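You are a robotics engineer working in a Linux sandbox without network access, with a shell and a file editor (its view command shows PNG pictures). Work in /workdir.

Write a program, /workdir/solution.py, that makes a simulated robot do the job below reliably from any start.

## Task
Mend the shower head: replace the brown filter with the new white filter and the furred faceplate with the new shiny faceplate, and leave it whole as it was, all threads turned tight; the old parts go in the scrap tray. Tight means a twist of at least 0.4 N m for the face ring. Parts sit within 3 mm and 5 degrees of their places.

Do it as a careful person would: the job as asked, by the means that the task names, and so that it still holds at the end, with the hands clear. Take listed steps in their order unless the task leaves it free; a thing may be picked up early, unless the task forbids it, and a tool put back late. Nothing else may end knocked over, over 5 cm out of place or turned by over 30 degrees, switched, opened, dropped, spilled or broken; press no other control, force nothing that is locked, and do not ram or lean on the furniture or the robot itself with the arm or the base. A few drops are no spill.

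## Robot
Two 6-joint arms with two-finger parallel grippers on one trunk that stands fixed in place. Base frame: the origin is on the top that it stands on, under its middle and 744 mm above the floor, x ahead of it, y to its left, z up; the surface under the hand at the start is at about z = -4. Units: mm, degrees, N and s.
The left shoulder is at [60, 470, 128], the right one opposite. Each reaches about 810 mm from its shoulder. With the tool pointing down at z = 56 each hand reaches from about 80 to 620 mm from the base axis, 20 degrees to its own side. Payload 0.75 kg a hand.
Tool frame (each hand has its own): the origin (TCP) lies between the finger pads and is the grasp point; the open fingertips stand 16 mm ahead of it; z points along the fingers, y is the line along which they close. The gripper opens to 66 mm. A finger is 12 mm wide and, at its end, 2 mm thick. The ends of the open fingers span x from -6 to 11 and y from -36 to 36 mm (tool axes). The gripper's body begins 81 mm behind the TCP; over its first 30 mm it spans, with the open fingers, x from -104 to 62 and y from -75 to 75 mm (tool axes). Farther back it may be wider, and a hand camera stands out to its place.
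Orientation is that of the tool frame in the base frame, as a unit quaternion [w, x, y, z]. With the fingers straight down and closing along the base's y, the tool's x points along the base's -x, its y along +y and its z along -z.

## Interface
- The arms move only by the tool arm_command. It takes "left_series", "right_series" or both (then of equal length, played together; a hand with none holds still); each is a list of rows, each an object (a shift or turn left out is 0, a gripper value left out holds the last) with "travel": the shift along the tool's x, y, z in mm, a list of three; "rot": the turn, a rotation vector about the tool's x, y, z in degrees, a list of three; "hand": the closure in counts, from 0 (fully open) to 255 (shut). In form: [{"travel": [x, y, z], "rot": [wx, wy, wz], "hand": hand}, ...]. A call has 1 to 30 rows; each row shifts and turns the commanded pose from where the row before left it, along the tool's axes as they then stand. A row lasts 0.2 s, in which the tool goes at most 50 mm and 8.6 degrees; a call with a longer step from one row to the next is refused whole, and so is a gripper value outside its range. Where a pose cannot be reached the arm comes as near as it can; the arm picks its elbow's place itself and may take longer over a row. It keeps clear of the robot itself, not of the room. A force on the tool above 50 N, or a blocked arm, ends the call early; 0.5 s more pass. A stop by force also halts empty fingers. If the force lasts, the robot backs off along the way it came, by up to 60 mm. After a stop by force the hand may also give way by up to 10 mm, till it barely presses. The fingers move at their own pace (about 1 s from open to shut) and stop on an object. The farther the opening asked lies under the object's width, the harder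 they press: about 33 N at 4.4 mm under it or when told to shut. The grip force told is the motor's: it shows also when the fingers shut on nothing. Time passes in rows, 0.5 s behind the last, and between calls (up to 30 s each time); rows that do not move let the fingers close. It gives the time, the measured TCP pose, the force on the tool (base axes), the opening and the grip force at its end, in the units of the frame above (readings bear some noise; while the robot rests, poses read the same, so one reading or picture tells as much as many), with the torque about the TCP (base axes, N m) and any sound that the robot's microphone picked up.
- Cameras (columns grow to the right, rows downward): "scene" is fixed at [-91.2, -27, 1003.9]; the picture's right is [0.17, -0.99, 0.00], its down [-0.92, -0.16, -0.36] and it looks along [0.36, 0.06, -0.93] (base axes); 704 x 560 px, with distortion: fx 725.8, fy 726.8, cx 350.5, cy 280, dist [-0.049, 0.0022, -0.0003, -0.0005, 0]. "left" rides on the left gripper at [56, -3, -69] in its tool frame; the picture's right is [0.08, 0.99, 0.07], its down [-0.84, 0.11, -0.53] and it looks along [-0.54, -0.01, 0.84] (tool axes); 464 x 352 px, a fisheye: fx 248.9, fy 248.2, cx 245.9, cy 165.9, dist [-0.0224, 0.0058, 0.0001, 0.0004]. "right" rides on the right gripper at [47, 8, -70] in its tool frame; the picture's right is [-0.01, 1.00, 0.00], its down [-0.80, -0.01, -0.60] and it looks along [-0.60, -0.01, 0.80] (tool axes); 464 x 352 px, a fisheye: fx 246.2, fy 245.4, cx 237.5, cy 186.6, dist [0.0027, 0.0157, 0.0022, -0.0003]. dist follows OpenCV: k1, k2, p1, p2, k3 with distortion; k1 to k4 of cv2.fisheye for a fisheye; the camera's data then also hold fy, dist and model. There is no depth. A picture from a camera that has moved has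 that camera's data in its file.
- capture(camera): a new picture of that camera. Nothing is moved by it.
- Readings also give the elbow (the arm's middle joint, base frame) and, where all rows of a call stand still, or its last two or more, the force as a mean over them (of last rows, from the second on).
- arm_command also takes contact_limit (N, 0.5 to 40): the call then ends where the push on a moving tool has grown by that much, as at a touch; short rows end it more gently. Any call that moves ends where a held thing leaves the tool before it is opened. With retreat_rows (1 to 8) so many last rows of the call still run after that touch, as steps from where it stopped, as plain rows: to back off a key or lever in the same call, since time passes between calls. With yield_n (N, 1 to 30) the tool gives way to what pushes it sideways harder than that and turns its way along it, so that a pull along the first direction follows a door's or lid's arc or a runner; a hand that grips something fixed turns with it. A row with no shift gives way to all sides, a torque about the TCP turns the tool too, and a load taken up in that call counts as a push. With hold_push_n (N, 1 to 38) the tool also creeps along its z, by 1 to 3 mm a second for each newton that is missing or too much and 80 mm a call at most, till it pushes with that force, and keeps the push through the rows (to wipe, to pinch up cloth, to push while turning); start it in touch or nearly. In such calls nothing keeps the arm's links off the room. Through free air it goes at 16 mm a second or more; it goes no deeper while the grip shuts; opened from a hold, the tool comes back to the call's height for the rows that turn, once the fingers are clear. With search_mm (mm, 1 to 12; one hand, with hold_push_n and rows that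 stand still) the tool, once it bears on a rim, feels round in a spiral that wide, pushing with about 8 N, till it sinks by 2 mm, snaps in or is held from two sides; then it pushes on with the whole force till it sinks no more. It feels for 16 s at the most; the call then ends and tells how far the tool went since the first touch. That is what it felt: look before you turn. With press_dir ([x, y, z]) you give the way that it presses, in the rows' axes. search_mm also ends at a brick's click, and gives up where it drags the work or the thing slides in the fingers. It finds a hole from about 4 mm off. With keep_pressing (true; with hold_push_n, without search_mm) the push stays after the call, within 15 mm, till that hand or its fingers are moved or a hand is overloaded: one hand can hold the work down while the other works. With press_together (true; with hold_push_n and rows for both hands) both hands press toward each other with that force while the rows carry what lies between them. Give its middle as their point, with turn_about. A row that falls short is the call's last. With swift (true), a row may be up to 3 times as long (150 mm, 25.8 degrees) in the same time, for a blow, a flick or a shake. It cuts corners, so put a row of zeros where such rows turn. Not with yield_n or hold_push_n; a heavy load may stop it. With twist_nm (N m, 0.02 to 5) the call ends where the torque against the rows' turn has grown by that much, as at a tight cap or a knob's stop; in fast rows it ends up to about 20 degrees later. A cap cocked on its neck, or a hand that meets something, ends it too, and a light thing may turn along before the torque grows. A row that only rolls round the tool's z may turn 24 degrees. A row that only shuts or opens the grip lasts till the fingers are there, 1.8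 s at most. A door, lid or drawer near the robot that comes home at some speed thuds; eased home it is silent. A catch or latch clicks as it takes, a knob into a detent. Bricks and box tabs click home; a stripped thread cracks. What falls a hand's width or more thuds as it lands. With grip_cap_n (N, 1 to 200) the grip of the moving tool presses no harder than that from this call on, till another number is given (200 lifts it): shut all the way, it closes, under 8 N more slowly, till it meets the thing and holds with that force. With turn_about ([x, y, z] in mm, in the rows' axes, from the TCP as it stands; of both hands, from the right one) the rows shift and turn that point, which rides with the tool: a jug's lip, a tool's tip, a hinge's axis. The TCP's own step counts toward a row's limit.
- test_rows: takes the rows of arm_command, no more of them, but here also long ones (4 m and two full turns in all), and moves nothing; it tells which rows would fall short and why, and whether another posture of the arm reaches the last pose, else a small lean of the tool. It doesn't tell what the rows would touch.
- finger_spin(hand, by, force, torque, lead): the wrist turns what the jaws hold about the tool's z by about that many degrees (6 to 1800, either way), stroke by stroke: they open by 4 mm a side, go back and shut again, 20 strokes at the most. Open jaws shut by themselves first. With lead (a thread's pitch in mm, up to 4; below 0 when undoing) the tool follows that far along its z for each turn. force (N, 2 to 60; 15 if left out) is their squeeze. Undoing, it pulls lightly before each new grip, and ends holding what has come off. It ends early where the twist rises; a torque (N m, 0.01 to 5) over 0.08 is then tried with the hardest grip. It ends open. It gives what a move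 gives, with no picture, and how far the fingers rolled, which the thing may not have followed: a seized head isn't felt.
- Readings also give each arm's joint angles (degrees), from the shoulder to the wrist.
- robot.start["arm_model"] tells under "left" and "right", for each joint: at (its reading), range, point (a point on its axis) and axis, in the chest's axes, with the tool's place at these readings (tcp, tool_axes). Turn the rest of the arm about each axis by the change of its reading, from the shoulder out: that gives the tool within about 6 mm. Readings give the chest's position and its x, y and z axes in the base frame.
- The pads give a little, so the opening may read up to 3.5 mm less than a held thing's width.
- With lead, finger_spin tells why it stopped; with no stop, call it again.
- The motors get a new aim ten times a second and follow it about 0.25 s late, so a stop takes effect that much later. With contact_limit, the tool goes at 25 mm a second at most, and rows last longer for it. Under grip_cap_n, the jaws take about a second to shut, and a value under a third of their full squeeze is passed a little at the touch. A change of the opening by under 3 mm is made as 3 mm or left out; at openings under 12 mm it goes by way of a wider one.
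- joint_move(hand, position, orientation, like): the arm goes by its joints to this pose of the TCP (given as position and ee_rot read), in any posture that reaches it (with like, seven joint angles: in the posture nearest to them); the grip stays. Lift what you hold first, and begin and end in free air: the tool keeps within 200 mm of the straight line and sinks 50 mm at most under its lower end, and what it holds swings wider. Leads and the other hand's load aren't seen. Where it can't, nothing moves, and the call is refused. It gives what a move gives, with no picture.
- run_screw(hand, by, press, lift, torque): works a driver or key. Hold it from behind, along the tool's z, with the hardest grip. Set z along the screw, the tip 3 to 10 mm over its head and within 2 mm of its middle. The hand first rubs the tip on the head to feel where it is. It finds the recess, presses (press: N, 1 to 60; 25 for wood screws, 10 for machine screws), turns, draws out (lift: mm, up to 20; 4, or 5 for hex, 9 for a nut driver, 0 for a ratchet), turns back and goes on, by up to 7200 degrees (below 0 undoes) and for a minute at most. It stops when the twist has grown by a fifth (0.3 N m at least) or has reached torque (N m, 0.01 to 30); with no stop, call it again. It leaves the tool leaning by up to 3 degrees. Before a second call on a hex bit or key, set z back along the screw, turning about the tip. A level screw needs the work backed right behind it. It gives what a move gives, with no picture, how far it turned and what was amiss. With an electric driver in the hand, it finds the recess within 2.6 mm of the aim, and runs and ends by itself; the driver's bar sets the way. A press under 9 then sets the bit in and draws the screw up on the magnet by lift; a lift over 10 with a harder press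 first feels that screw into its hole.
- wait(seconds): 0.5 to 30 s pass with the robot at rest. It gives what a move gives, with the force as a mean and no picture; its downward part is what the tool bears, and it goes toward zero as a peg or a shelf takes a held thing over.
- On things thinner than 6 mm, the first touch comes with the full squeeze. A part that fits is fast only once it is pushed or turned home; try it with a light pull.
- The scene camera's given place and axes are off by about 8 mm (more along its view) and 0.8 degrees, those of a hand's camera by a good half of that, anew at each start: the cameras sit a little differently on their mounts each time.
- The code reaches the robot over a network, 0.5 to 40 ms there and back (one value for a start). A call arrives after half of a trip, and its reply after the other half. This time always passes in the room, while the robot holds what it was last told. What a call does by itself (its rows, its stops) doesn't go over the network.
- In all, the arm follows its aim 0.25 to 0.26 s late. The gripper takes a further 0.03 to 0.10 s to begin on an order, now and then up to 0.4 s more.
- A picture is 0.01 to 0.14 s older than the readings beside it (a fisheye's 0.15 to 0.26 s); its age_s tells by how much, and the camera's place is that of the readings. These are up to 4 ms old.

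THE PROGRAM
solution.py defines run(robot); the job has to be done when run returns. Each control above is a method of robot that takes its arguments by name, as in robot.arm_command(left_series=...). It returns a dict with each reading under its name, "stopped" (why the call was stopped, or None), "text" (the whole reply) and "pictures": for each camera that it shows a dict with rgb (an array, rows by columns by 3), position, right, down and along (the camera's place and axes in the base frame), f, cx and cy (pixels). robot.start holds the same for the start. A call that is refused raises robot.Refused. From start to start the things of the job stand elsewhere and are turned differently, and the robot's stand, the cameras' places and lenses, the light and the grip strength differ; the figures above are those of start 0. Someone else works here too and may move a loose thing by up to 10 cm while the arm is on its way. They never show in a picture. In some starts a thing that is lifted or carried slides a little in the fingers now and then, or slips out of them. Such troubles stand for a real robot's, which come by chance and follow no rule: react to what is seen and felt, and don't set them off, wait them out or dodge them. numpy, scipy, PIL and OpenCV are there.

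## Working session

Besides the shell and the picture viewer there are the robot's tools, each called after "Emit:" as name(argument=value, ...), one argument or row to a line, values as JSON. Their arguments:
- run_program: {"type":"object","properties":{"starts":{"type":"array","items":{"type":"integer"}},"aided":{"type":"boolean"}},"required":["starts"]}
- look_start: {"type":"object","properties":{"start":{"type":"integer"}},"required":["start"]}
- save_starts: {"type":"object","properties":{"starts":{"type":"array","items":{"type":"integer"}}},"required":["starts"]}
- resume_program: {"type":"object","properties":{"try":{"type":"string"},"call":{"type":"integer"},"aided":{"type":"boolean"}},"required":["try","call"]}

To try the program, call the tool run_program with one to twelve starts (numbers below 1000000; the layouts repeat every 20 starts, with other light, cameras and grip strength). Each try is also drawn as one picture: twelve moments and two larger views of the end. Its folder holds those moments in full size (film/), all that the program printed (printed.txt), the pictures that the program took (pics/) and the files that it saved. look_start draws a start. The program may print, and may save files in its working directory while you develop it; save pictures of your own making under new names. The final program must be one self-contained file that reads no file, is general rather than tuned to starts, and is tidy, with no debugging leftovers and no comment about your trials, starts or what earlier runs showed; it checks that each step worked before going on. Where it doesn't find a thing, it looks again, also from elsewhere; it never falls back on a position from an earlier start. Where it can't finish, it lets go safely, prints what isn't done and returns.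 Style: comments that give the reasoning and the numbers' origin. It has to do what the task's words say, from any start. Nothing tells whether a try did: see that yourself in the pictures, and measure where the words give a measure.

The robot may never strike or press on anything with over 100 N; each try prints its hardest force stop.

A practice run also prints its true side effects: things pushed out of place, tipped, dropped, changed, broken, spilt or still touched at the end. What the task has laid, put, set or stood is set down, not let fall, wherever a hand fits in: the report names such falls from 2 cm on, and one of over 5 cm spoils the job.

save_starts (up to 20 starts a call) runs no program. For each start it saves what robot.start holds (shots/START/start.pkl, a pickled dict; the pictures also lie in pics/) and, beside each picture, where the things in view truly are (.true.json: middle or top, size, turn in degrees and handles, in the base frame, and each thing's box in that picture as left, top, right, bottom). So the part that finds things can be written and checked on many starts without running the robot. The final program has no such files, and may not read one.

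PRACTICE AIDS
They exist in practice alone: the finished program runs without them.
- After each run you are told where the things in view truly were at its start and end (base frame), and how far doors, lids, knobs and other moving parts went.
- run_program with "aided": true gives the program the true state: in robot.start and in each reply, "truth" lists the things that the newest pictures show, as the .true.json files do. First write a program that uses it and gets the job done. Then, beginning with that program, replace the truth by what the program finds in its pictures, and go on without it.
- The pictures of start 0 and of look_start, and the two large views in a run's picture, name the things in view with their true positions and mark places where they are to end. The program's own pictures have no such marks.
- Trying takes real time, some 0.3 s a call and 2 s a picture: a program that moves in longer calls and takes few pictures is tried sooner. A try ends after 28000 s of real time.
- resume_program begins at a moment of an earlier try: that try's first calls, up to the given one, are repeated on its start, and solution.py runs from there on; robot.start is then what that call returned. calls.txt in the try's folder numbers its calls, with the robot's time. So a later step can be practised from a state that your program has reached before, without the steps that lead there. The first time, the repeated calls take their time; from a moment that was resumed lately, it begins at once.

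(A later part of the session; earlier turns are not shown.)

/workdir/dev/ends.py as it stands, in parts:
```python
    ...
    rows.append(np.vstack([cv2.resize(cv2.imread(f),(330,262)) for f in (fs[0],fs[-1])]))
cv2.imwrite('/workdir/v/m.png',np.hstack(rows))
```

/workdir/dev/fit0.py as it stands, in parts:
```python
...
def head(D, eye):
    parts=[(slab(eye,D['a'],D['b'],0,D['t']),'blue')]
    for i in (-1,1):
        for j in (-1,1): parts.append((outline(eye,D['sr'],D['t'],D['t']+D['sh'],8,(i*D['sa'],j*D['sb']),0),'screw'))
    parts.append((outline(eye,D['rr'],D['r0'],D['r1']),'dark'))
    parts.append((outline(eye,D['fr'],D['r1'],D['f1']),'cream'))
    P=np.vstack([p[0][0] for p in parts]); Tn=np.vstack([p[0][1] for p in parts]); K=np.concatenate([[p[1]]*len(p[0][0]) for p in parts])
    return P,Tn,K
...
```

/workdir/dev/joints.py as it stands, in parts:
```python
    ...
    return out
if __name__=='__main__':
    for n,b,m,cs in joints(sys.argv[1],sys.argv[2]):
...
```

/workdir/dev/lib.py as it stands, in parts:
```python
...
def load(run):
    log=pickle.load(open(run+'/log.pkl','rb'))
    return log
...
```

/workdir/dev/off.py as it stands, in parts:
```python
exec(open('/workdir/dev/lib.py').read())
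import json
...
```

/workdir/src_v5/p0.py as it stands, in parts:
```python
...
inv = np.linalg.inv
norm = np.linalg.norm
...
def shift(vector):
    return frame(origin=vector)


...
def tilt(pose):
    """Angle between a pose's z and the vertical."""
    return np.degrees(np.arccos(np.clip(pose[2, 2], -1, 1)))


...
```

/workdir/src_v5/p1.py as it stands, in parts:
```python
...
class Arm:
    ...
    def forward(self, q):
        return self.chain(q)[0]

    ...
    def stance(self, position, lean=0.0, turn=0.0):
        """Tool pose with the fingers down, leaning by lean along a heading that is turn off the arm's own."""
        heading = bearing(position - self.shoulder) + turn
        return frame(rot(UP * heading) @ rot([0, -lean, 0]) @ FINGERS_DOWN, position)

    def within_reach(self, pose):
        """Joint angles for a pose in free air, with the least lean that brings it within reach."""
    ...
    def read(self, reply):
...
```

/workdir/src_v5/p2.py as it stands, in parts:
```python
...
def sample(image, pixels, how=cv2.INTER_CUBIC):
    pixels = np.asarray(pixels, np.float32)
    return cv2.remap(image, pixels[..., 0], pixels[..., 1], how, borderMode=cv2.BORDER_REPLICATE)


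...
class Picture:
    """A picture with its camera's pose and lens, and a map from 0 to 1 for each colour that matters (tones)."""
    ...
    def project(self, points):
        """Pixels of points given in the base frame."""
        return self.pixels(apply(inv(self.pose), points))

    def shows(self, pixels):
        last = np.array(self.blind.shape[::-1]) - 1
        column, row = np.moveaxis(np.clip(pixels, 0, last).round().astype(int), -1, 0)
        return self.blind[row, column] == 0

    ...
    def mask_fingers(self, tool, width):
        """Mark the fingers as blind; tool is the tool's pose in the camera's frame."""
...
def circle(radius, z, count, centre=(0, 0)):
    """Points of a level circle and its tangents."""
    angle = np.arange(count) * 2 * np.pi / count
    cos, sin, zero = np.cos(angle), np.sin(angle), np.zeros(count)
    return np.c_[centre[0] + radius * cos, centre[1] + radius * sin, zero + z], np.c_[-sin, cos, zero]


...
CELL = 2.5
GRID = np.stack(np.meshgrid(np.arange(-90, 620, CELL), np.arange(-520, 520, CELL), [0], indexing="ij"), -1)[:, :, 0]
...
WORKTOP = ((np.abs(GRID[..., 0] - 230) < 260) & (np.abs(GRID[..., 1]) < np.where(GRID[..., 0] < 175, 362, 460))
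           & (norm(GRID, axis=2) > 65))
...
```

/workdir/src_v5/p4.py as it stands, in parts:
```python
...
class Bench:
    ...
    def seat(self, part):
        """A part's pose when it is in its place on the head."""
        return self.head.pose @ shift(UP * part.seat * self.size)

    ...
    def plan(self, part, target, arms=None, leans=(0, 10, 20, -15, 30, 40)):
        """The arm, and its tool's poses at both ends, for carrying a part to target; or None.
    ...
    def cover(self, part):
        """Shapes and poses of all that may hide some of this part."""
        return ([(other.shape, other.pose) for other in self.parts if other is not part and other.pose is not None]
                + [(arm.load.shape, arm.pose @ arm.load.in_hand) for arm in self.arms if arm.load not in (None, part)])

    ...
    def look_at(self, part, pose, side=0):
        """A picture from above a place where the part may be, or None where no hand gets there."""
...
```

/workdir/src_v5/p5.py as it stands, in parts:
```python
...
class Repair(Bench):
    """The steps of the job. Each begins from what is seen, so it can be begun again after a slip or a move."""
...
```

```bash
cd /workdir && sed -n 1,330p src/p5.py
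```

```text
# ======== The repair


class Repair(Bench):
    """The steps of the job. Each begins from what is seen, so it can be begun again after a slip or a move."""

    ATTEMPTS = 5  # at each step

    # ---- Taking and putting down

    def reach_round(self, arm, part, tool, alone=True):
        """Bring the open fingers round a part; gives the tool's pose, as corrected on the way.

        The part is looked at from three heights: it may have been moved, and the nearest view is the most exact.
        """
        arm.grip(self.opening(part, inv(tool) @ part.pose))
        self.travel(arm, tool, alone)
        # At this height over its goal, the fingertips are level with the top of the part.
        top = apply(part.pose, part.cloud * self.size)[:, 2].max() - apply(tool, [[-6, 0, 16], [11, 0, 16]])[:, 2].min()
        for height in (top + 30, top + 7, 0):
            picture = self.look(arm)
            if picture.shows(picture.project(self.middle(part, part.pose))):
                seen = self.see(picture, part, [part.pose])
                if seen is not None:
                    moved = shift((self.middle(part, seen) - self.middle(part, part.pose)) * [1, 1, 0])
                    tool, part.pose = moved @ tool, moved @ part.pose
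                # If it was missed here before and other views then found it here again, this view is to blame.
                elif norm(part.pose[:3, 3] - part.missed_at) > 5:
                    part.missed_at, part.pose = part.pose[:3, 3], None
                    raise Trouble(f"the {part.name} is not where it was")
            if height == 0:
                arm.settle(shift(UP * (top + 7)) @ tool, 1.2, 3.0)
            arm.glide(arm.forward(arm.within_reach(shift(UP * height) @ tool)), step=10 if height > top + 10 else 5)
        arm.settle(tool, 0.8, 1.2)
        return tool

    def close_on(self, arm, part):
        """Shut the fingers on a part. The opening has to be its width, less what the pads give."""
        arm.shut()
        in_hand = inv(arm.pose) @ part.pose
        excess = arm.width - (self.span(part, in_hand) if quarters(part.pose) else part.diameter * self.size)
        LOG('  closed', part.name, excess)
        if not -6 < excess < 2:
            part.pose = None
            # A little too wide means that they shut on its flange or rim, so take it higher next time.
            part.tips += 2 * (0 < excess < 20 and part is not self.ring)
            raise Trouble(f"the fingers missed the {part.name}")
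        in_hand[1, 3] -= self.middle(part, in_hand)[1]
        arm.load, part.in_hand, part.pose = part, in_hand, None

    def pick(self, arm, part, tool):
        """Take a part and lift it clear of what it sat on."""
        tool = self.reach_round(arm, part, tool)
        self.close_on(arm, part)
        if part is self.ring and self.over_head(tool) and not self.ring_comes_free(arm):
            raise Trouble("the face ring is still on its thread")
        arm.glide(shift(UP * self.rise(part)) @ tool, step=4)

    def see_load(self, arm):
        """See how the load lies in the fingers, in which it may have slid or swung; gives the picture."""
        part, picture = arm.load, self.look(arm)
        guesses = [arm.pose @ shift(UP * 10) @ nudge([0, 0, slide, 0, turn, 0]) @ shift(UP * -10) @ part.in_hand
                   for turn in (0, 15, -15, 30, -30) for slide in (0, 5)]
        seen = self.see(picture, part, guesses, (3, 1.5, 3, 1.5, 4, 0.1), axes=arm.pose[:3, :3])
        if seen is None:
            raise Trouble(f"the {part.name} is not in the hand as it was")
        part.in_hand = inv(arm.pose) @ seen
        return picture

    def aim(self, arm, tool, target):
        """The tool's pose, changed so that the load, as it lies in the hand, comes to target."""
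        axis = (tool @ arm.load.in_hand)[:3, 2]
        tool = frame(rot(np.degrees(np.cross(axis, target[:3, 2])))) @ tool
        return shift(apart(target, tool @ arm.load.in_hand)[:3]) @ tool

    def let_go(self, arm):
        """Relax the arm first, or it would spring forward as the fingers open."""
        part = arm.load
        arm.press(0)
        arm.load, part.pose = None, arm.pose @ part.in_hand
        arm.grip(self.opening(part, part.in_hand))

    def lower(self, arm, tool):
        """Lower the load till it bears on something, which shows as lag or as force, and let go there."""
        idle = max(arm.force[2], 4)
        for depth in range(-2, 20, 3):
            arm.glide(shift(UP * -depth) @ tool, step=3, free=False)
            if arm.pose[2, 3] > tool[2, 3] - depth + 2.0 or arm.force[2] > idle + 6:
                break
        LOG('  down', arm.load.name, depth, apart(arm.pose, tool)[:3], arm.force)
        self.let_go(arm)

    def set_down(self, arm, tool, target):
        """Carry the load to target, put it down, and see that it is there."""
        part = arm.load
        self.travel(arm, tool, alone=False)
        for height in (40, 8):
            if self.in_tray(target[:3, 3]):
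                self.check_tray(self.look(arm))
            self.see_load(arm)
            tool = self.aim(arm, tool, target)
            arm.glide(arm.forward(arm.within_reach(shift(UP * height) @ tool)), step=10)
        self.lower(arm, tool)
        arm.glide(shift(UP * 30) @ arm.pose)
        part.pose = self.see(self.look(arm), part, [target])

    def check_tray(self, picture):
        """The tray is loose. It has been moved if there is red beyond it, or too little where it should show."""
        red = largest_patch(red_cells(picture, self.table))
        beyond = (np.abs(apply(inv(self.tray), GRID)[..., :2]) - self.tray_half).max(2)
        in_view = np.all([picture.shows(picture.project(GRID + UP * (self.table + z))) for z in (6, 28)], axis=0)
        due = (beyond < 0) & in_view
        LOG('  tray cells', red.sum(), due.sum(), (red & (beyond > 12)).sum())
        if (red & (beyond > 12)).sum() > 60 or red.sum() < 0.2 * due.sum() - 50:
            for part in self.parts:
                if part.pose is not None and self.in_tray(part.pose[:3, 3]):
                    part.pose = None
            self.tray = None
            raise Trouble("the scrap tray is not where it was")

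    def carry(self, part, spot, heading):
        """Put a part down at spot, lying as it does."""
        turns = quarters(part.pose)
        arm, give = self.fetch(part, self.resting(part, spot, turns, heading))
        self.set_down(arm, give, self.resting(part, spot, turns, bearing((give @ part.in_hand)[:3, 2])))
        self.find(part)

    def move_toward(self, arm, part):
        """Move a part to a free place within this arm's reach, if a hand can do that."""
        for spot in self.free_spots(arm, part)[:40:4]:
            heading = bearing(part.pose[:3, 2])
            if self.plan(part, self.resting(part, spot, quarters(part.pose), heading)):
                return self.carry(part, spot, heading)

    def fetch(self, part, target, **choice):
        """Pick a part up so that it can be put at target; gives the arm and its tool's pose there.

        Where no hand can do that, the part or its neighbours are first moved to better places.
        """
        loose = [other for other in self.parts if other.pose is not None and not self.over_head(other.pose)]
        crowding = [other for other in loose if other is not part and norm(apart(other.pose, part.pose)[:2]) < 110
                    and not self.in_tray(other.pose[:3, 3])]
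        plan = self.plan(part, target, **choice)
        for moved in (part, *crowding, part):
            if plan is None:
                self.move_toward((choice.get("arms") or self.by_nearness(target[:3, 3]))[0], moved)
                plan = self.plan(part, target, **choice)
        if plan is None or quarters(part.pose) != quarters(target):
            raise Trouble(f"no hand can carry the {part.name} to its place")
        arm, take, give = plan
        self.pick(arm, part, take)
        return arm, give

    def tipping_place(self, part):
        """An arm, a spot and a heading where the hand has room to swing through a quarter turn.

        It swings sideways: along the arm, the wrist would have to pass through its straight position.
        """
        room, hand = cKDTree(self.cloud([other for other in self.parts if other is not part])), hand_cloud(66)
        spots = {arm: self.free_spots(arm, part) for arm in self.by_nearness(part.pose[:3, 3])}
        for gap in (30, 12):
            for arm in spots:
                for turn in (80, -80, 55, -55, 110, -110):
                    for spot in spots[arm]:
                        tools = [arm.stance(spot + UP * 20, lean, turn) for lean in (-47, 55, -25, 25, 0)]
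                        swept = np.vstack([apply(tool, hand) for tool in tools])
                        ends = [shift(UP * z) @ tool for tool in tools for z in (0, 35)]
                        # Well clear of the mast, clear of the things, and within reach all the way.
                        if (norm(swept[:, :2], axis=1).min() > 140
                                and room.query(swept, distance_upper_bound=gap)[0].min() > gap
                                and all(arm.solve(end) is not None for end in ends)):
                            return arm, spot, bearing(spot - arm.shoulder) + turn
        raise Trouble(f"there is no room to stand the {part.name} up")

    def stand_up(self, part):
        """Find a part and, if it has fallen over, stand it upright.

        For each quarter turn the hand takes it leaning one way and puts it down leaning the other way.
        """
        self.find(part)
        if tilt(part.pose) < 9:
            return
        arm, spot, ahead = self.tipping_place(part)
        LOG('tipping place', arm.side, spot, ahead)
        self.carry(part, spot, ahead)
        turns = quarters(part.pose)
        if not turns:
            return
        heading = bearing(part.pose[:3, 2]) if turns == 1 else ahead + 180
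        outward = np.cos(np.radians(heading - ahead)) > 0
        spot = np.r_[self.middle(part, part.pose)[:2], self.table]
        turn = (heading - bearing(spot - arm.shoulder) + 180 * outward) % 360 - 180
        # At greater leans the hand's bracket or its camera would meet the top.
        before, after = (-43, 52) if outward else (52, -43)
        part.pose = self.resting(part, spot, turns, heading)
        self.reach_round(arm, part, self.grasp(arm, part, part.pose, 0, turn))
        for left in range(turns - 1, -1, -1):
            target = self.resting(part, np.r_[self.middle(part, part.pose)[:2], self.table], left, heading)
            angle = min(tilt(part.pose) - tilt(target), 95) * np.sign(after - before)
            take = self.grasp(arm, part, part.pose, 4.5 - angle / 2, turn)
            arm.glide(take)
            arm.settle(take, 1.2, 1.2)
            TRUE(part.name)
            self.close_on(arm, part)
            give = take @ frame(rot([0, -angle, 0]))
            give = shift(self.middle(part, target) - self.middle(part, give @ part.in_hand)) @ give
            arm.glide(shift(UP * 25) @ take)
            arm.glide(shift(UP * 20) @ give)
            arm.glide(shift(UP * 10) @ give)
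            TRUE(part.name)
            self.lower(arm, shift(UP * 4) @ give)
            TRUE(part.name)
            part.pose = shift((self.middle(part, part.pose) - self.middle(part, target)) * [1, 1, 0]) @ target
        arm.glide(shift(UP * 70) @ arm.pose)
        spot, part.pose = part.pose[:3, 3], None
        part.pose = self.inspect(part, spot)
        if part.pose is None or quarters(part.pose):
            raise Trouble(f"the {part.name} does not stand upright")

    def slide_on(self, part, target):
        """Fetch a part and slide it down onto its seat; gives the arm. Where it catches, aim a little aside."""
        mouth = part.overlap * self.size
        arm, tool = self.fetch(part, target)
        self.travel(arm, tool)
        for attempt in range(8):
            # Two tries at the middle, then an even spiral about it.
            aside = shift(rot(UP * 137.5 * attempt)[:, 0] * 0.8 * np.sqrt(max(attempt - 1, 0)))
            for height in (7 if attempt else 22, 7, 5):
                self.see_load(arm)
                tool = self.aim(arm, tool, aside @ target)
                arm.glide(arm.forward(arm.within_reach(shift(UP * (mouth + height)) @ tool)), step=8)
            arm.settle(shift(UP * (mouth + 5)) @ tool, 0.45, 1.5)
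            done = arm.feel_down(shift(UP * (mouth - 5)) @ tool, 3)
            # The filter rubs over all its length. The faceplate is a loose fit and is not forced.
            if part is self.new_filter:
                done = arm.push_down(tool) < mouth - 4
            else:
                done = done and arm.feel_down(shift(-UP) @ tool, 3.5)
            LOG('  slid', arm.load.name, done, apart(arm.pose, tool)[:3], apart(target, self.seat(arm.load))[:2])
            if done:
                self.let_go(arm)
                return arm
            TRUE(arm.load.name, 'body')
            arm.glide(shift(UP * (mouth + 7)) @ tool, step=4, free=False)
        raise Trouble(f"the {part.name} does not go onto its seat")

    def sits(self, part, within):
        """Whether a part stands square on the head, less than `within` over its seat."""
        miss = apart(part.pose, self.seat(part))
        LOG('SITS', part.name, miss[:3], tilt(part.pose), within)
        return norm(miss[:2]) < 3 + within / 5 and miss[2] < within and tilt(part.pose) < 4 + within / 2

    def seen_seated(self, arm, part, within):
        """Back the hand off and see whether a part sits. One view can deceive, so a no is checked from other sides."""
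        arm.glide(arm.forward(arm.within_reach(shift(UP * 30) @ arm.pose)))
        arm.grip(66)
        for side in (0, 90, -90):
            picture = self.look_at(part, self.seat(part), side) if side else self.look(arm)
            part.pose = picture and self.see_on_head(picture, part)
            TRUE(part.name, 'body')
            if part.pose is not None and self.sits(part, within):
                return True
        return False

    def check_seated(self, arm, part, within):
        if not self.seen_seated(arm, part, within):
            raise Trouble(f"the {part.name} is not on its seat")

    # ---- The face ring

    @property
    def ring_arm(self):
        return self.by_nearness(self.head.pose[:3, 3])[0]

    def grip_ring(self, turn):
        """Take the ring on the head with the wrist at this turn. If it is held, let go and turn back first."""
        arm, ring = self.ring_arm, self.ring
        if arm.load:
            self.let_go(arm)
            ring.pose = shift(ring.pose[:3, 3])
            arm.swing(arm.within_reach(self.grasp(arm, ring, ring.pose, 0, turn)))
            seen = self.see(self.look(arm), ring, [ring.pose], (2, 2, 3, 1.5, 1.5, 0.1))
            if seen is None:
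                ring.pose = None
                raise Trouble("the face ring does not sit square")
            ring.pose = shift(seen[:3, 3])
            arm.settle(self.grasp(arm, ring, ring.pose, 0, turn), 0.7, 1.2)
        else:
            self.reach_round(arm, ring, self.grasp(arm, ring, ring.pose, 0, turn))
        self.close_on(arm, ring)

    def ring_comes_free(self, arm):
        """Try to lift the ring off.

        A ring that is still on its thread would take the head out of the socket. So it is lifted only 9 mm at first,
        and the faceplate's holes have to show that the rest has stayed down.
        """
        tool, seat = arm.pose, self.seat(self.old_plate)
        arm.glide(shift(UP * 9) @ tool, step=3, free=False)
        holes = fit(self.look(arm), NEW_PLATE, seat, self.size, (2, 2, 6, 0.5, 0.5, 0.1), 20)
        LOG('trial', apart(arm.pose, tool)[:3], holes.share, apart(holes.pose, seat)[:3])
        if arm.pose[2, 3] > tool[2, 3] + 5 and holes.share > 0.5 and holes.pose[2, 3] < seat[2, 3] + 2.5:
            arm.glide(shift(UP * 30) @ tool, step=4)
            return True
        arm.glide(tool, step=3, free=False)
        return False

    def take_ring_off(self):
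        """Unscrew the ring and put it aside.

        The wrist makes strokes of 320 degrees, and the thread's pitch is 2 mm. The first stroke has to break the ring
        loose, so only the later ones stop at a twist.
        """
        arm, ring = self.ring_arm, self.ring
        self.stand_up(ring)
        if not self.over_head(ring.pose):
            return
        for stroke in range(10):
            self.grip_ring(-160)
            jammed = not arm.roll(-320, 8, 2 * self.size, twist=0.4 if stroke else None)
            LOG('undo', jammed, RING_LIFT(self), arm.twist)
            if jammed:
                arm.roll(20, 4)
            if (jammed or stroke >= 2) and self.ring_comes_free(arm):
                self.set_down(arm, *self.place_aside(arm, ring))
                return self.find(ring)
        raise Trouble("the face ring does not come off")
```

```bash
cd /workdir && sed -n 331,600p src/p5.py; cat mk.sh dev/final.py dev/notrue.py dev/e5.py
```

```text
    def place_aside(self, arm, part):
        """The tool's pose and the part's for putting it down at a free place."""
        for spot in self.free_spots(arm, part):
            tool = self.best_grasp(arm, part, shift(spot), 0)[1]
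            if tool is not None:
                return tool, shift(spot)
        raise Trouble(f"there is no room for the {part.name}")

    def tighten(self, arm, idle):
        """Turn the ring on in small steps; tells whether it got tight.

        idle is the twist that the wrist's friction shows. The task asks for 0.4 N m; since the reading is only reckoned
        from the motors, 0.72 is aimed at and 0.5 is the least that counts.
        """
        self.grip_ring(30)
        twists = [0]
        while len(twists) < 40 and twists[-1] < 0.72:
            arm.roll(1.2, 2)
            twists.append(arm.twist - idle)
        LOG('tight', idle, np.array(twists))
        print(f"The face ring took a twist of {max(twists):.2f} N m.")
        return max(twists) > 0.5

    def hook_ring_on(self, arm):
        """Put the ring over the faceplate and let it down to the thread.

        Its inner lip, 11.6 mm up, clears the faceplate by only 0.6 mm. So the ring comes cocked: its low side goes down
        beside the faceplate's edge and is drawn against it, and then the ring is laid level.
        """
        lip, face = UP * 11.6 * self.size, UP * 20 * self.size
        top = apply(self.new_plate.pose, face)
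        self.fetch(self.ring, shift(top - lip), arms=[arm], leans=[0])
        level = self.grasp(arm, self.ring, shift(top - lip), 0, 0)
        self.travel(arm, level)

        def cocked(height, aside, angle):
            """The tool's pose with the lip so high over the face, so far to the low side, and tilted by angle."""
            return frame(rot(np.cross(UP, low) * angle), top + UP * height + low * aside) @ shift(-top) @ tool

        for low in (-level[:3, 0], level[:3, 0]) * 3:
            for height in (23, 8, 8):
                plate = fit(self.see_load(arm), NEW_PLATE, self.new_plate.pose, self.size, (2, 2, 3, 0.5, 0.5, 0.1), 13)
                if plate.share > NEW_PLATE.enough:
                    top = apply(plate.pose, face)
                tool = self.aim(arm, level, shift(top - lip))
                arm.glide(shift(UP * height) @ tool)
            if arm.solve(cocked(7, 3, 11), bend=15) is None:
                continue
            arm.glide(cocked(7, 3, 11), step=1.5)
            arm.glide(cocked(1.3, 3, 11), step=1.5)
            arm.settle(cocked(1.3, 3, 11), 1.0, 0.6)
            for stage in ((1.3, -4.5, 11), (-3, -4.5, 0), (-5, -2, 0), (-9, 0, 0)):
                arm.glide(cocked(*stage), step=1.5, free=False)
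            LOG('  hooked', apart(arm.pose, tool)[:3], top - apply(self.seat(self.new_plate), face))
            if arm.pose[2, 3] < tool[2, 3] - 3:
                return
            arm.glide(shift(UP * 23) @ tool, step=3, free=False)
        raise Trouble("the face ring does not go over the faceplate")

    def screw_ring_on(self):
        """Screw the ring down and tighten it. If it binds short of its seat, it is taken off for a new start."""
        arm, ring = self.ring_arm, self.ring
        self.stand_up(ring)
        if not self.sits(ring, 15):
            self.fit_plate()
            self.hook_ring_on(arm)
        idle, tight = [0.15], False
        for _ in range(12):
            self.grip_ring(160)
            arm.press(2)
            if arm.roll(320, 3, 2 * self.size, twist=0.35):
                idle.append(arm.twist)
                LOG('screw', RING_LIFT(self), arm.twist)
            elif self.tighten(arm, np.median(idle)):
                tight = True
                break
        self.let_go(arm)
        if not (self.seen_seated(arm, ring, 2.5) and tight):
            self.take_ring_off()
            ring.pose = None
            raise Trouble("the face ring did not get tight on its seat")

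    # ---- The old parts

    def tray_spot(self, part):
        """The end of the tray's floor that is farther from the other old part."""
        other = self.old_filter if part is self.old_plate else self.old_plate
        self.find(other)
        ends = apply(self.tray, [[side * 0.42 * self.tray_half[0], 0, 4] for side in (-1, 1)])
        return max(ends, key=lambda spot: norm(spot - self.middle(other, other.pose)))

    def scrap(self, part):
        """Put an old part into the tray. One that has slipped and fallen in is put to its place as well."""
        self.find(part)
        spot, across = self.tray_spot(part), bearing(self.tray[:3, 1])
        if part is self.old_filter and self.sits(part, 40):
            self.pull_filter()
        elif (not self.in_tray(self.middle(part, part.pose))
              or self.plan(part, self.resting(part, spot, quarters(part.pose), across))):
            self.carry(part, spot, across)
        self.find(part)
        if not self.in_tray(self.middle(part, part.pose)):
            raise Trouble(f"the {part.name} is not in the scrap tray")

    def plan_pull(self):
        """Poses for the right hand on the body, from the side, and the left one on the filter, clear of it."""
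        best, hand = (np.inf, None, None), hand_cloud(66)
        for lean in (78, 70, 62):
            hold_cost, hold = self.best_grasp(self.right, self.head, self.head.pose, lean)
            for other_lean in (0, 10, -10, 20, -20, 30, -30):
                effort = hold_cost + abs(other_lean) / 2
                if effort < best[0]:
                    cost, take = self.best_grasp(self.left, self.old_filter, self.old_filter.pose, other_lean,
                                                 apply(hold, hand[hand[:, 2] < -40]))
                    if effort + cost < best[0]:
                        best = effort + cost, hold, take
        LOG('pull plan', best[0])
        if best[1] is None:
            raise Trouble("the two hands do not fit round the shower head")
        return best[1:]

    def hold_body(self, arm, tool):
        """Take the head's body from the side and keep it down in its socket."""
        arm.grip(66)
        self.travel(arm, shift(UP * 120) @ tool)
        arm.glide(shift(UP * 45) @ tool, step=10)
        seen = self.see(arm.look(), self.old_filter, [self.old_filter.pose], (3, 3, 3, 0.3, 0.3, 0.1), 30)
        if seen is not None:
            tool = tool @ shift([0, apart(seen, self.old_filter.pose)[:3] @ tool[:3, 1], 0])
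        arm.glide(tool)
        arm.settle(tool, 0.8, 2.0)
        arm.shut()
        if abs(arm.width - self.head.diameter * self.size) > 5:
            raise Trouble("the fingers missed the body of the shower head")
        # The pads slip on chrome from about 14 N on, so the body is also wedged sideways in the socket.
        # The first press takes up the play.
        for _ in range(2):
            arm.press(7, 7 * tool[:3, 1])
        LOG('hold', arm.width - 50 * self.size, (inv(tool) @ arm.pose)[:3, 3], arm.force)

    def pull_filter(self):
        """Pull the brown filter out while the other hand holds the body, and stand it in the tray."""
        part, arm, holder = self.old_filter, self.left, self.right
        hold, take = self.plan_pull()
        target = shift(self.tray_spot(part))
        lean = np.degrees(np.arcsin(-take[2, 0]))
        give = self.best_grasp(arm, part, target, lean)[1]
        if give is None:
            raise Trouble("the left hand does not get into the scrap tray")
        self.hold_body(holder, hold)
        take = self.reach_round(arm, part, take, alone=False)
        self.close_on(arm, part)
        start, level, newtons = arm.command, holder.pose[2, 3], 7
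        # The soft arm pulls the harder the farther its command runs ahead. If the body rises, press harder.
        for height in range(8, 130, 8):
            arm.play([shift(UP * (height - 4)) @ start, shift(UP * height) @ start])
            holder.read(arm.reply)
            if arm.pose[2, 3] - take[2, 3] > self.rise(part) - 3:
                break
            if holder.pose[2, 3] > level + 2:
                newtons = min(newtons + 5, 25)
                holder.press(newtons, 7 * hold[:3, 1])
            LOG('pull', height, apart(arm.pose, take)[:3], arm.force[2], apart(holder.pose, hold)[:3])
        else:
            raise Trouble("the brown filter is stuck")
        arm.glide(shift(UP * self.rise(part)) @ take, step=4)
        self.set_down(arm, give, target)
        self.withdraw(holder)

    def withdraw(self, arm):
        """Let go and park. A hand that came from the side first goes straight up."""
        arm.load = None
        arm.press(0)
        arm.grip(66)
        if tilt(arm.pose) < 125:
            arm.glide(shift(UP * 110) @ arm.pose, step=10)
        self.park(arm)

    # ---- The new parts

    def fit_filter(self):
        """Slide the white filter in. The last millimetres take a push on its top with the fingertips."""
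        part = self.new_filter
        # It is loose, so see where it is now.
        part.pose = None
        self.stand_up(part)
        if not self.sits(part, 36):
            self.check_seated(self.slide_on(part, self.seat(part)), part, 36)
        arm = self.ring_arm
        top = arm.stance(apply(part.pose, UP * part.shape.height * self.size)) @ shift([-2, 0, -16])
        home = shift(UP * (self.seat(part)[2, 3] - part.pose[2, 3])) @ top
        self.travel(arm, shift(UP * 25) @ top)
        self.look(arm)
        arm.grip(18)
        arm.glide(shift(UP * 6) @ top)
        arm.settle(shift(UP * 6) @ top, 1.0, 2.0)
        arm.push_down(shift(UP * -6) @ home)
        self.check_seated(arm, part, 2.5)
        print(f"The white filter sits {norm(apart(part.pose, self.seat(part))[:3]):.1f} mm from its place.")

    def fit_plate(self):
        """Lay the shiny faceplate over the filter's end, which may stand a little off the middle."""
        part = self.new_plate
        part.pose = None
        self.stand_up(part)
        if not self.sits(part, 2):
            target = shift([*apply(self.new_filter.pose, UP * 54 * self.size)[:2], self.seat(part)[2, 3]])
            self.check_seated(self.slide_on(part, target), part, 2)

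    # ---- The whole job

    def recover(self):
        """After a trouble, free and park both hands. A load is put down aside, unless it is on the head."""
        for arm in self.arms:
            arm.read(self.robot.wait(seconds=1))
            arm.regain_command()
        tray_moved = self.head.pose is not None and self.tray is None
        for arm in self.arms:
            part = arm.load
            if part and arm.width > 8:
                held = arm.pose @ part.in_hand
                if not (self.over_head(held) and held[2, 3] < self.seat(part)[2, 3] + part.overlap * self.size):
                    if self.tray is None:
                        self.withdraw(self.left if arm is self.right else self.right)
                        self.find_tray()
                    tool, target = self.place_aside(arm, part)
                    tool = self.aim(arm, tool, target)
                    self.travel(arm, tool, alone=False)
                    arm.glide(shift(UP * 15) @ tool, step=10)
                    self.lower(arm, tool)
                    part.pose = None
            self.withdraw(arm)
        if tray_moved:
            self.find_tray()

    def attempt(self, name, step):
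        """Do a step, starting it anew after each trouble; tells whether it was done. If not, the hands let go."""
        for failures in range(self.ATTEMPTS + 1):
            try:
                if failures:
                    self.recover()
                if failures < self.ATTEMPTS:
                    CHECKPOINT(self, name)
                    step()
                    return True
            except Exception as trouble:
                print(f"Could not {name}: {trouble}")
                LOG('TROUBLE', trouble if isinstance(trouble, Trouble) else traceback.format_exc()); TRUE('')
        return False

    def mend(self):
        steps = [("find the things", self.survey),
                 ("take the face ring off", self.take_ring_off),
                 ("scrap the furred faceplate", lambda: self.scrap(self.old_plate)),
                 ("scrap the brown filter", lambda: self.scrap(self.old_filter)),
                 ("fit the white filter", self.fit_filter),
                 ("fit the shiny faceplate", self.fit_plate),
                 ("screw the face ring tight", self.screw_ring_on),
                 ("take the hands away", lambda: self.park(self.ring_arm))]
        steps = STEPS(steps)  # dev
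        while steps and self.attempt(*steps[0]):
            del steps[0]
        print("Not done: " + "; ".join(name for name, _ in steps) if steps else "The shower head is mended.")


def run(robot):
    Repair(robot).mend()
#!/bin/bash
cd /workdir; cat src/p0.py src/p2.py src/p1.py src/p[3-9].py dev/logw.py "$@" > solution.py
python3 dev/names.py
# final.py [srcdir] [out]: join the sources without the development hooks
import re,sys
src=sys.argv[1] if len(sys.argv)>1 else '/workdir/src'; out=sys.argv[2] if len(sys.argv)>2 else '/workdir/solution.py'
s=''.join(open(f'{src}/p{i}.py').read() for i in (0,2,1,3,4,5))
open(out,'w').write(''.join(l for l in s.splitlines(True) if not re.match(r'\s*(LOG|KEEP|TRUE|DBG|DRAW|CHECKPOINT)\(',l) and not l.rstrip().endswith('# dev')))
def TRUE(*a): pass
def main(robot):
    Repair(robot).mend(); LOG('END')
```

```bash
cd /workdir && ls shots | head -50 | tr '\n' ' '; cat dev/lib.py | head -60; cat dev/moved2.py; cat dev/logw.py; grep -n "GRID =\|^CELL" -A2 -B2 solution.py; nproc
```

```text
0 1 10 11 12 13 14 15 16 17 18 19 2 3 4 5 6 7 8 9 import sys; sys.path.insert(0,'/workdir/dev')
import glob
for f in ('src/p0.py','src/p2.py','src/p1.py',*sorted(glob.glob('/workdir/src/p[3-9].py')),'dev/logw.py'):
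    f=f if f[0]=='/' else '/workdir/'+f
    exec(compile(open(f).read(),f,'exec'))
from mont import mont
def load(run):
    log=pickle.load(open(run+'/log.pkl','rb'))
    return log
def pic(entry,cam=None):
    ps=entry[2]['pictures']; p=ps[cam] if cam else list(ps.values())[0]
    return Picture(dict(p,rgb=cv2.imdecode(p['rgb'],1)) if p['rgb'].ndim<3 else p)
def bench(run,n):
    import base64,zlib
    class Fake: start=pickle.load(open('/workdir/runs/%s/log.pkl'%run,'rb'))[0][2]
    st=pickle.loads(zlib.decompress(base64.b64decode(open('/workdir/runs/%s/state_%d.b64'%(run,n)).read())))
    B=Repair(Fake); vars(B).update(st['bench'])
    for p,dd in zip(B.parts,st['parts']): vars(p).update(dd)
    for a,dd in zip(B.arms,st['arms']): vars(a).update(dd)
    return B
import pickle,glob,sys,numpy as np
for d in sorted(sum((glob.glob('/workdir/runs/'+a) for a in sys.argv[1:]),[])):
    try: log=pickle.load(open(d+'/log.pkl','rb')); L=open(d+'/log.txt').read().split('\n'); last={}
    except Exception: continue
    if 'arm_model' not in log[0][2]: continue
    done=set()
    for n,e in enumerate(log):
        if e[0] not in('capture','start'): continue
        for t in e[2].get('truth') or []:
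            if t['name'] in ('white filter','shiny faceplate','scrap tray') and t['name'] not in done:
                k,c=last.get(t['name'],(n,t['centre']))
                if np.abs(np.subtract(c,t['centre'])).max()>10:
                    done.add(t['name'])
                    if abs(c[2]-t['centre'][2])<2: print(d[-12:],t['name'],k,n,np.subtract(t['centre'],c),[l[:40] for l in L if 'STEP' in l and int(l.split()[0])<=n][-1:])
                last[t['name']]=n,t['centre']

import pickle, os, traceback
np.set_printoptions(precision=2, suppress=True, linewidth=220)
_L = dict(lines=[], n=0, pics=[], robot=None)
def LOG(*a):
    _L['lines'].append('%d ' % _L['n'] + ' '.join(' '.join(('%.2f' % x if isinstance(x, float) else str(x)).split()) for x in a))
def DBG(v): _L.setdefault('dbg', []).append(v)
def DRAW(picture, points, targets, share, pose=None, size=1):
    _L['fit'] = (picture.pose.copy(), cv2.imencode('.png', picture.blind)[1], pose, size, share)
    _L['last'] = (picture, picture.project(points), targets, share)
def KEEP(tag=''):
    if 'last' not in _L: return
    picture, uv, targets, share = _L.pop('last'); z = 2; _L['pics'].append((_L['n'], tag, *_L['fit']))
    im = cv2.resize(picture.rgb[..., ::-1].astype(np.uint8), None, fx=z, fy=z, interpolation=cv2.INTER_CUBIC)
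    cs, _ = cv2.findContours(cv2.resize(picture.blind, None, fx=z, fy=z), cv2.RETR_LIST, cv2.CHAIN_APPROX_SIMPLE); cv2.drawContours(im, cs, -1, (0, 160, 160), 1)
    for b in targets: cv2.circle(im, tuple(int(v) for v in (b + .5) * z), 1, (0, 0, 255), -1)
    for a in uv: cv2.circle(im, tuple(int(v) for v in (a + .5) * z), 1, (0, 255, 0), -1)
    cv2.putText(im, '%s %.2f' % (tag, share), (5, 690), 0, 1, (0, 255, 255), 2)
    cv2.imwrite('fit_%04d_%s.jpg' % (_L['n'], tag.replace(' ', '_')), im, [1, 88])
class Logged:
    def __init__(s, robot):
        s._r, s.start, s.Refused, s.log = robot, robot.start, robot.Refused, [('start', {}, robot.start)]
        s.truth = {t['name']: t for t in robot.start.get('truth') or []}; _L['robot'] = s
    def __getattr__(s, name):
        def f(**kw):
            r = getattr(s._r, name)(**kw); _L['n'] += 1
            keep = dict(r)
            keep['pictures'] = {c: dict(p, rgb=cv2.imencode('.png', np.asarray(p['rgb']))[1]) for c, p in (r.get('pictures') or {}).items()}
            s.log.append((name, kw, keep))
            if name == 'capture': s.truth.update({t['name']: t for t in r.get('truth') or []})
            extra = {k: v for k, v in r.items() if v and not k.startswith(('left_', 'right_', 'chest', 'left joints', 'right joints')) and k not in ('text', 'clock', 'truth', 'pictures', 'taken', 'stops so far')}
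            if extra: LOG('  !', name, r.get('clock'), extra)
            return r
        return f
    def save(s):
        pickle.dump(_L['pics'], open('fits.pkl', 'wb')); pickle.dump(s.log, open('log.pkl', 'wb')); open('log.txt', 'w').write('\n'.join(_L['lines']) + '\n')
def TRUE(*names):
    r = _L['robot']
    if not r.truth: return
    r.capture(camera='scene')
    LOG('  truth', [(n, t['centre'], t['yaw'], t['tilt']) for n, t in r.truth.items() if any(m in n for m in names) and 'centre' in t])
def run(robot):
    robot = Logged(robot)
    try: main(robot)
    except BaseException:
        LOG(traceback.format_exc()); print("CRASH", traceback.format_exc().split("\n")[-2])
    finally: robot.save()
import base64, zlib
def CHECKPOINT(B, name):
    def plain(o, skip): return {k: v for k, v in vars(o).items() if k not in skip}
    st = dict(arms=[dict(plain(a, ('robot', 'reply', 'load')), load=a.load and B.parts.index(a.load)) for a in B.arms],
              parts=[dict(pose=p.pose, in_hand=p.in_hand) for p in B.parts], step=name,
              bench={k: getattr(B, k) for k in ('size', 'scene_error', 'leaflet', 'tray_walls', 'tray', 'tray_half')})
    open('state_%d.b64' % _L['n'], 'wb').write(base64.b64encode(zlib.compress(pickle.dumps(st)))); LOG('STEP', name)
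def STEPS(steps):
    return steps[[n for n, _ in steps].index(_L['step']):] if 'step' in _L else steps
def restore(robot):
    st = pickle.loads(zlib.decompress(base64.b64decode(STATE)))
    class Fake: start = pickle.loads(zlib.decompress(base64.b64decode(START)))
    B = Repair(Fake); B.robot = robot; vars(B).update(st['bench']); _L['step'] = st['step']
    for p, d in zip(B.parts, st['parts']): vars(p).update(d)
    r = robot.wait(seconds=0.5)
    for a, d in zip(B.arms, st['arms']): vars(a).update(d); a.robot = robot; a.load = a.load and B.parts[a.load]; a.read(r)
    return B
def RING_LIFT(self): return (self.ring_arm.pose @ self.ring.in_hand)[2, 3] - self.seat(self.ring)[2, 3]
490-# ======== Rough search in plan views of the top
491-
492:CELL = 2.5
493:GRID = np.stack(np.meshgrid(np.arange(-90, 620, CELL), np.arange(-520, 520, CELL), [0], indexing="ij"), -1)[:, :, 0]
494-# Where a loose part is looked for: the top within the arms' reach, without their feet and the camera mast's.
495-WORKTOP = ((np.abs(GRID[..., 0] - 230) < 260) & (np.abs(GRID[..., 1]) < np.where(GRID[..., 0] < 175, 362, 460))
2
```

Emit:
save_starts(
  starts=[507],
)

```text
shots/507: start.pkl, pics/000_scene.true.json, pics/000_right.true.json, pics/000_left.true.json
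```

```bash
cd /workdir && cat > dev/cover.py <<'EOF'
exec(open('/workdir/dev/lib.py').read())
def B_of(s):
    class Fake: start=pickle.load(open(f'/workdir/shots/{s}/start.pkl','rb'))
    return Repair(Fake),Fake.start
def hand_pic(start,arm,tool):
    p=Picture(start['pictures'][arm.side]); p.pose=arm.forward(arm.within_reach(tool))@arm.mount; p.mask_fingers(inv(arm.mount),66)
    yy,xx=np.mgrid[:p.blind.shape[0],:p.blind.shape[1]]
    p.blind[np.hypot(xx-p.centre[0],yy-p.centre[1])>250]=1
    return p
def whole(p):
    ok=np.ones(GRID.shape[:2],bool)
    for z in (0,54):
        for d in circle(20,z,6)[0]: ok&=p.shows(p.project(GRID+d))
    return ok
def draw(count,name):
    im=np.zeros(GRID.shape[:2]+(3,),np.uint8)
    im[count==0]=(0,0,110); im[count==1]=(0,110,110); im[count>1]=(0,110,0); im[WORKTOP]*=2
    im=cv2.resize(im[::-1,::-1],None,fx=1.5,fy=1.5,interpolation=0)
    for x in range(0,601,100): cv2.line(im,(0,int((620-x)/CELL*1.5)),(2000,int((620-x)/CELL*1.5)),(90,90,90))
    for y in range(-500,501,100): cv2.line(im,(int((520-y)/CELL*1.5),0),(int((520-y)/CELL*1.5),2000),(90,90,90))
    cv2.putText(im,name+' %.3f'%((count==0)[WORKTOP].mean()),(4,16),0,.6,(255,255,255))
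    return im
if __name__=='__main__':
    ims=[]
    for s in (507,0,3):
        B,start=B_of(s)
        sc=whole(Picture(start['pictures']['scene']))*1
        c=sum(whole(hand_pic(start,arm,arm.stance(np.array([x,y*np.sign(arm.shoulder[1]),280]))))*1 for y,x in ((300, 280), (130, 300), (130, 190), (0, 290), (0, 190)) for arm in B.arms)
        ims+=[np.hstack([draw(sc,f'{s} scene'),draw(c,'hands')])]
    cv2.imwrite('/workdir/v/m.png',np.vstack(ims))
EOF
python3 dev/cover.py
```

```text
(no output)
```

View /workdir/v/m.png

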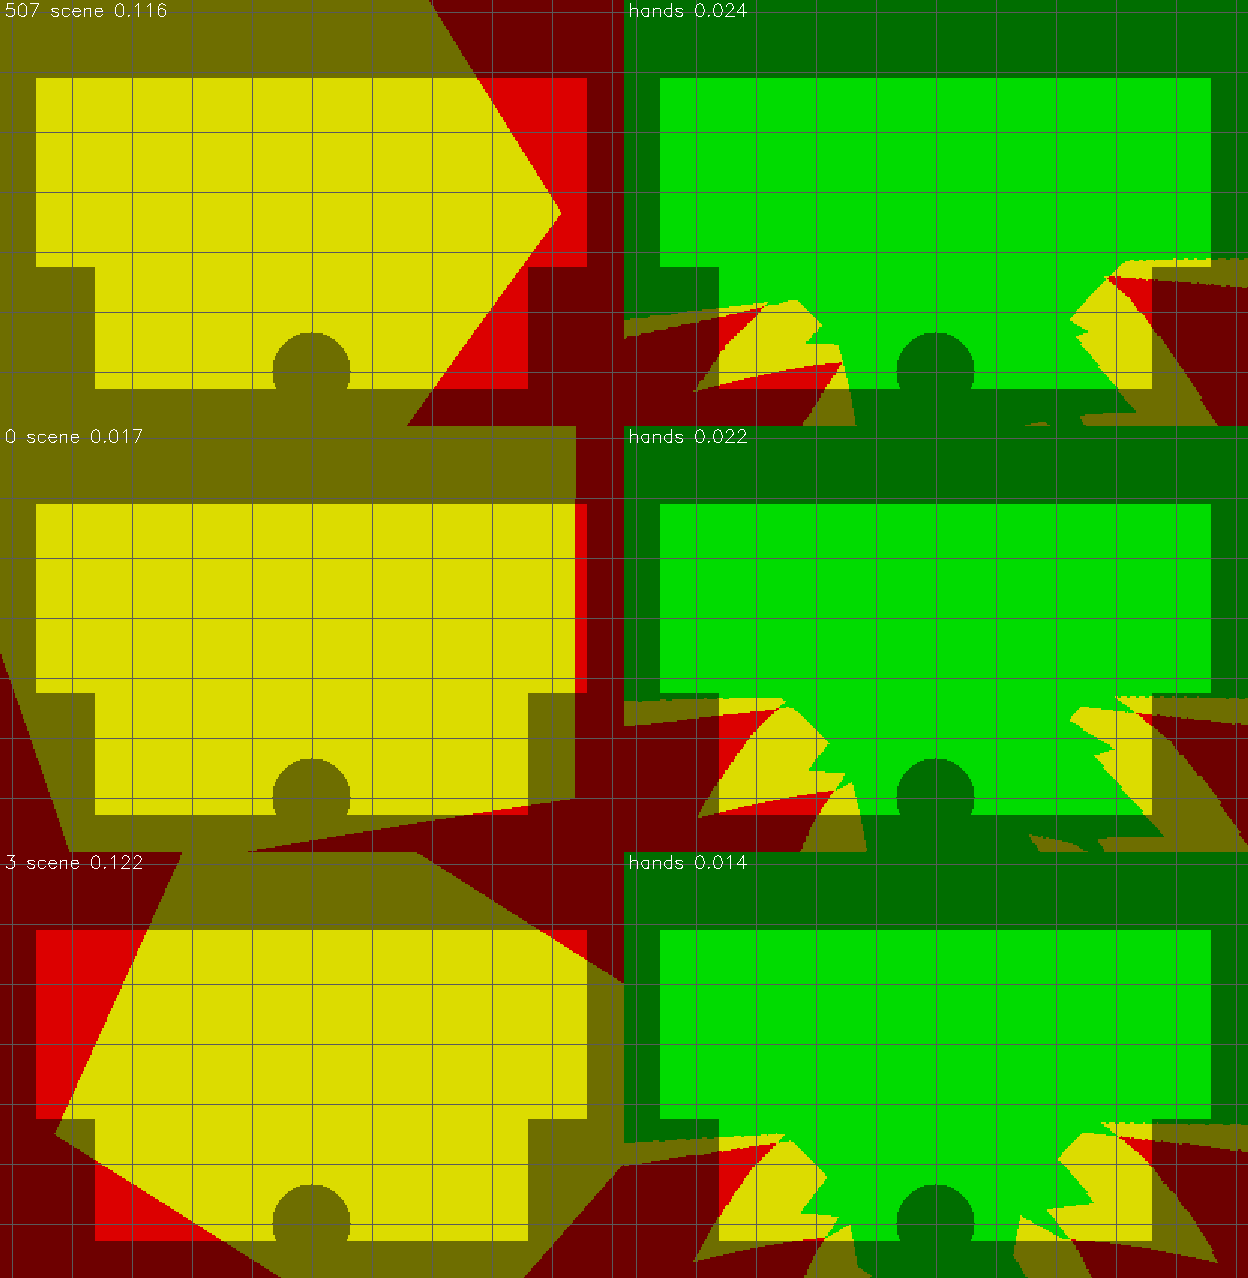

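```bash
cd /workdir && cat > dev/reach.py <<'EOF'
__name__='x'
exec(open('/workdir/dev/cover.py').read())
B,start=B_of(507)
B.head.pose=shift([222,-30,-4.])
B.tray,B.tray_half=shift([139,192,-4.]),np.array([80,55.])
def can_look(part,pose,side=0):
    B.travel=lambda *a,**k:None; B.look=lambda arm:arm.side[0]
    for a in B.arms: a.grip=lambda *a,**k:None; a.glide=lambda *a,**k:None
    return B.look_at(part,pose,side) or '.'
ys=range(-220,-481,-20)
print('     ',' '.join('%4d'%y for y in ys))
for part in (B.new_filter,B.new_plate):
  print(part.name)
  for x in range(260,-41,-20):
    row=[]
    for y in ys:
        part.pose=shift([x,y,-4.])
        if abs(x-60)<102 and y<-368: row.append('   #'); continue
        p=B.plan(part,B.seat(part))
        row.append(can_look(part,part.pose)+('%s%2d'%(p[0].side[0],round(180-tilt(p[1]))) if p else ' --'))
    print('%4d '%x,' '.join(row),flush=True)
  part.pose=None
EOF
time timeout 550 python3 dev/reach.py
```

```text
      -220 -240 -260 -280 -300 -320 -340 -360 -380 -400 -420 -440 -460 -480
white filter
 260  rr 0 rr 0 rr 0 rr 0 rr 0 rr 0 rr 0 rr 0 rr 0 rr 0 rr 0 rr 0 rr 0 rr 0
 240  rr 0 rr 0 rr 0 rr 0 rr 0 rr 0 rr 0 rr 0 rr 0 rr 0 rr 0 rr 0 rr 0 rr 0
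 220  rr 0 rr 0 rr 0 rr 0 rr 0 rr 0 rr 0 rr 0 rr 0 rr 0 rr 0 rr15 rr15 rr15
 200  rr 0 rr 0 rr 0 rr 0 rr 0 rr 0 rr 0 rr 0 rr 0 rr15 rr15 rr15 rr15 rr15
 180  rr 0 rr 0 rr 0 rr 0 rr 0 rr 0 rr 0 rr15 rr15 rr20 rr20 rr30 rr30 rr30
 160  rr 0 rr 0 rr 0 rr 0 rr 0 rr 0 rr15 rr15    #    #    #    #    #    #
 140  rr 0 rr 0 rr 0 rr 0 rr 0 rr 0 rr15 rr20    #    #    #    #    #    #
 120  rr 0 rr 0 rr 0 rr 0 rr 0 rr15 rr15 rr20    #    #    #    #    #    #
 100  rr 0 rr 0 rr 0 rr 0 rr 0 rr15 rr20 rr30    #    #    #    #    #    #
  80  rr 0 rr 0 rr 0 rr 0 rr 0 rr15 rr20 . --    #    #    #    #    #    #
  60  rr 0 rr 0 rr 0 rr 0 rr 0 rr15 rr20 . --    #    #    #    #    #    #
  40  rr 0 rr 0 rr 0 rr 0 rr 0 rr15 rr20 . --    #    #    #    #    #    #
  20  rr 0 rr 0 rr 0 rr 0 rr 0 rr15 rr20 rr30    #    #    #    #    #    #
   0  rr 0 rr 0 rr 0 rr 0 rr 0 rr15 rr15 rr20    #    #    #    #    #    #
 -20  rr 0 rr 0 rr 0 rr 0 rr 0 rr 0 rr15 rr20    #    #    #    #    #    #
 -40  rr 0 rr 0 rr 0 rr 0 rr 0 rr 0 rr15 rr15    #    #    #    #    #    #
shiny faceplate
 260  rr 0 rr 0 rr 0 rr 0 rr 0 rr 0 rr 0 rr 0 rr 0 rr 0 rr 0 rr 0 rr 0 rr 0
 240  rr 0 rr 0 rr 0 rr 0 rr 0 rr 0 rr 0 rr 0 rr 0 rr 0 rr 0 rr 0 rr 0 rr 0
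 220  rr 0 rr 0 rr 0 rr 0 rr 0 rr 0 rr 0 rr 0 rr 0 rr 0 rr 0 rr15 rr15 rr15
 200  rr 0 rr 0 rr 0 rr 0 rr 0 rr 0 rr 0 rr 0 rr15 rr15 rr15 rr15 rr15 rr15
 180  rr 0 rr 0 rr 0 rr 0 rr 0 rr 0 rr 0 rr15 rr15 r -- r -- r -- . -- . --
 160  rr 0 rr 0 rr 0 rr 0 rr 0 rr 0 rr15 rr15    #    #    #    #    #    #
 140  rr 0 rr 0 rr 0 rr 0 rr 0 rr 0 rr15 r --    #    #    #    #    #    #
 120  rr 0 rr 0 rr 0 rr 0 rr 0 rr15 rr15 r --    #    #    #    #    #    #
 100  rr 0 rr 0 rr 0 rr 0 rr 0 rr15 rr15 . --    #    #    #    #    #    #
  80  rr 0 rr 0 rr 0 rr 0 rr 0 rr15 r -- . --    #    #    #    #    #    #
  60  rr 0 rr 0 rr 0 rr 0 rr 0 rr15 r -- . --    #    #    #    #    #    #
  40  rr 0 rr 0 rr 0 rr 0 rr 0 rr15 r -- . --    #    #    #    #    #    #
  20  rr 0 rr 0 rr 0 rr 0 rr 0 rr15 rr15 . --    #    #    #    #    #    #
   0  rr 0 rr 0 rr 0 rr 0 rr 0 rr15 rr15 r --    #    #    #    #    #    #
 -20  rr 0 rr 0 rr 0 rr 0 rr 0 rr 0 rr15 r --    #    #    #    #    #    #
 -40  rr 0 rr 0 rr 0 rr 0 rr 0 rr 0 rr15 rr15    #    #    #    #    #    #
real	0m48.430s
user	0m48.540s
sys	0m0.040s
```

```bash
cd /workdir && cat > dev/t_foot.py <<'EOF'
exec(open('/workdir/dev/lib.py').read())
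import json
def P(f):
    d=json.load(open(f+'.json')); d=d.get('camera',d); d['rgb']=cv2.imread(f+'.png')[...,::-1]
    return Picture(d),d
ims=[]
for n in ('273_right','270_scene'):
    p,d=P('runs/072_start507/pics/'+n)
    s=-1 if 'right' in n else 1
    G=np.stack(np.meshgrid(np.arange(300,-100,-.7),s*420+np.arange(200,-200,-.7),[-4],indexing='ij'),-1)[:,:,0]
    im=sample(np.ascontiguousarray(d['rgb'][...,::-1]),p.project(G),cv2.INTER_LINEAR)*p.shows(p.project(G))[...,None].astype(np.uint8)
    im=np.clip(im*1.5,0,255).astype(np.uint8)
    im[(np.abs(np.maximum(np.abs(G[...,0]-60),np.abs(G[...,1]-s*470))-102)<.5)]=(0,255,0)
    im[np.abs(norm(G[...,:2]-[144,-358],axis=2)-17)<.5]=(0,0,255)
    ims.append(im)
cv2.imwrite('v/m.png',np.hstack(ims))
EOF
cat runs/072_start507/pics/273_right.json; python3 dev/t_foot.py
```

```text
{"position": [153.7, -338.0, 185.7], "right": [-0.8307, 0.5525, -0.0685], "down": [0.4362, 0.7223, 0.5366], "along": [0.3461, 0.4159, -0.841], "f": 227.9, "cx": 236.4, "cy": 179.5, "fy": 227.2, "dist": [-0.0059, 0.0199, 0.0047, -0.0008], "model": "fisheye", "age_s": 0.176}
```

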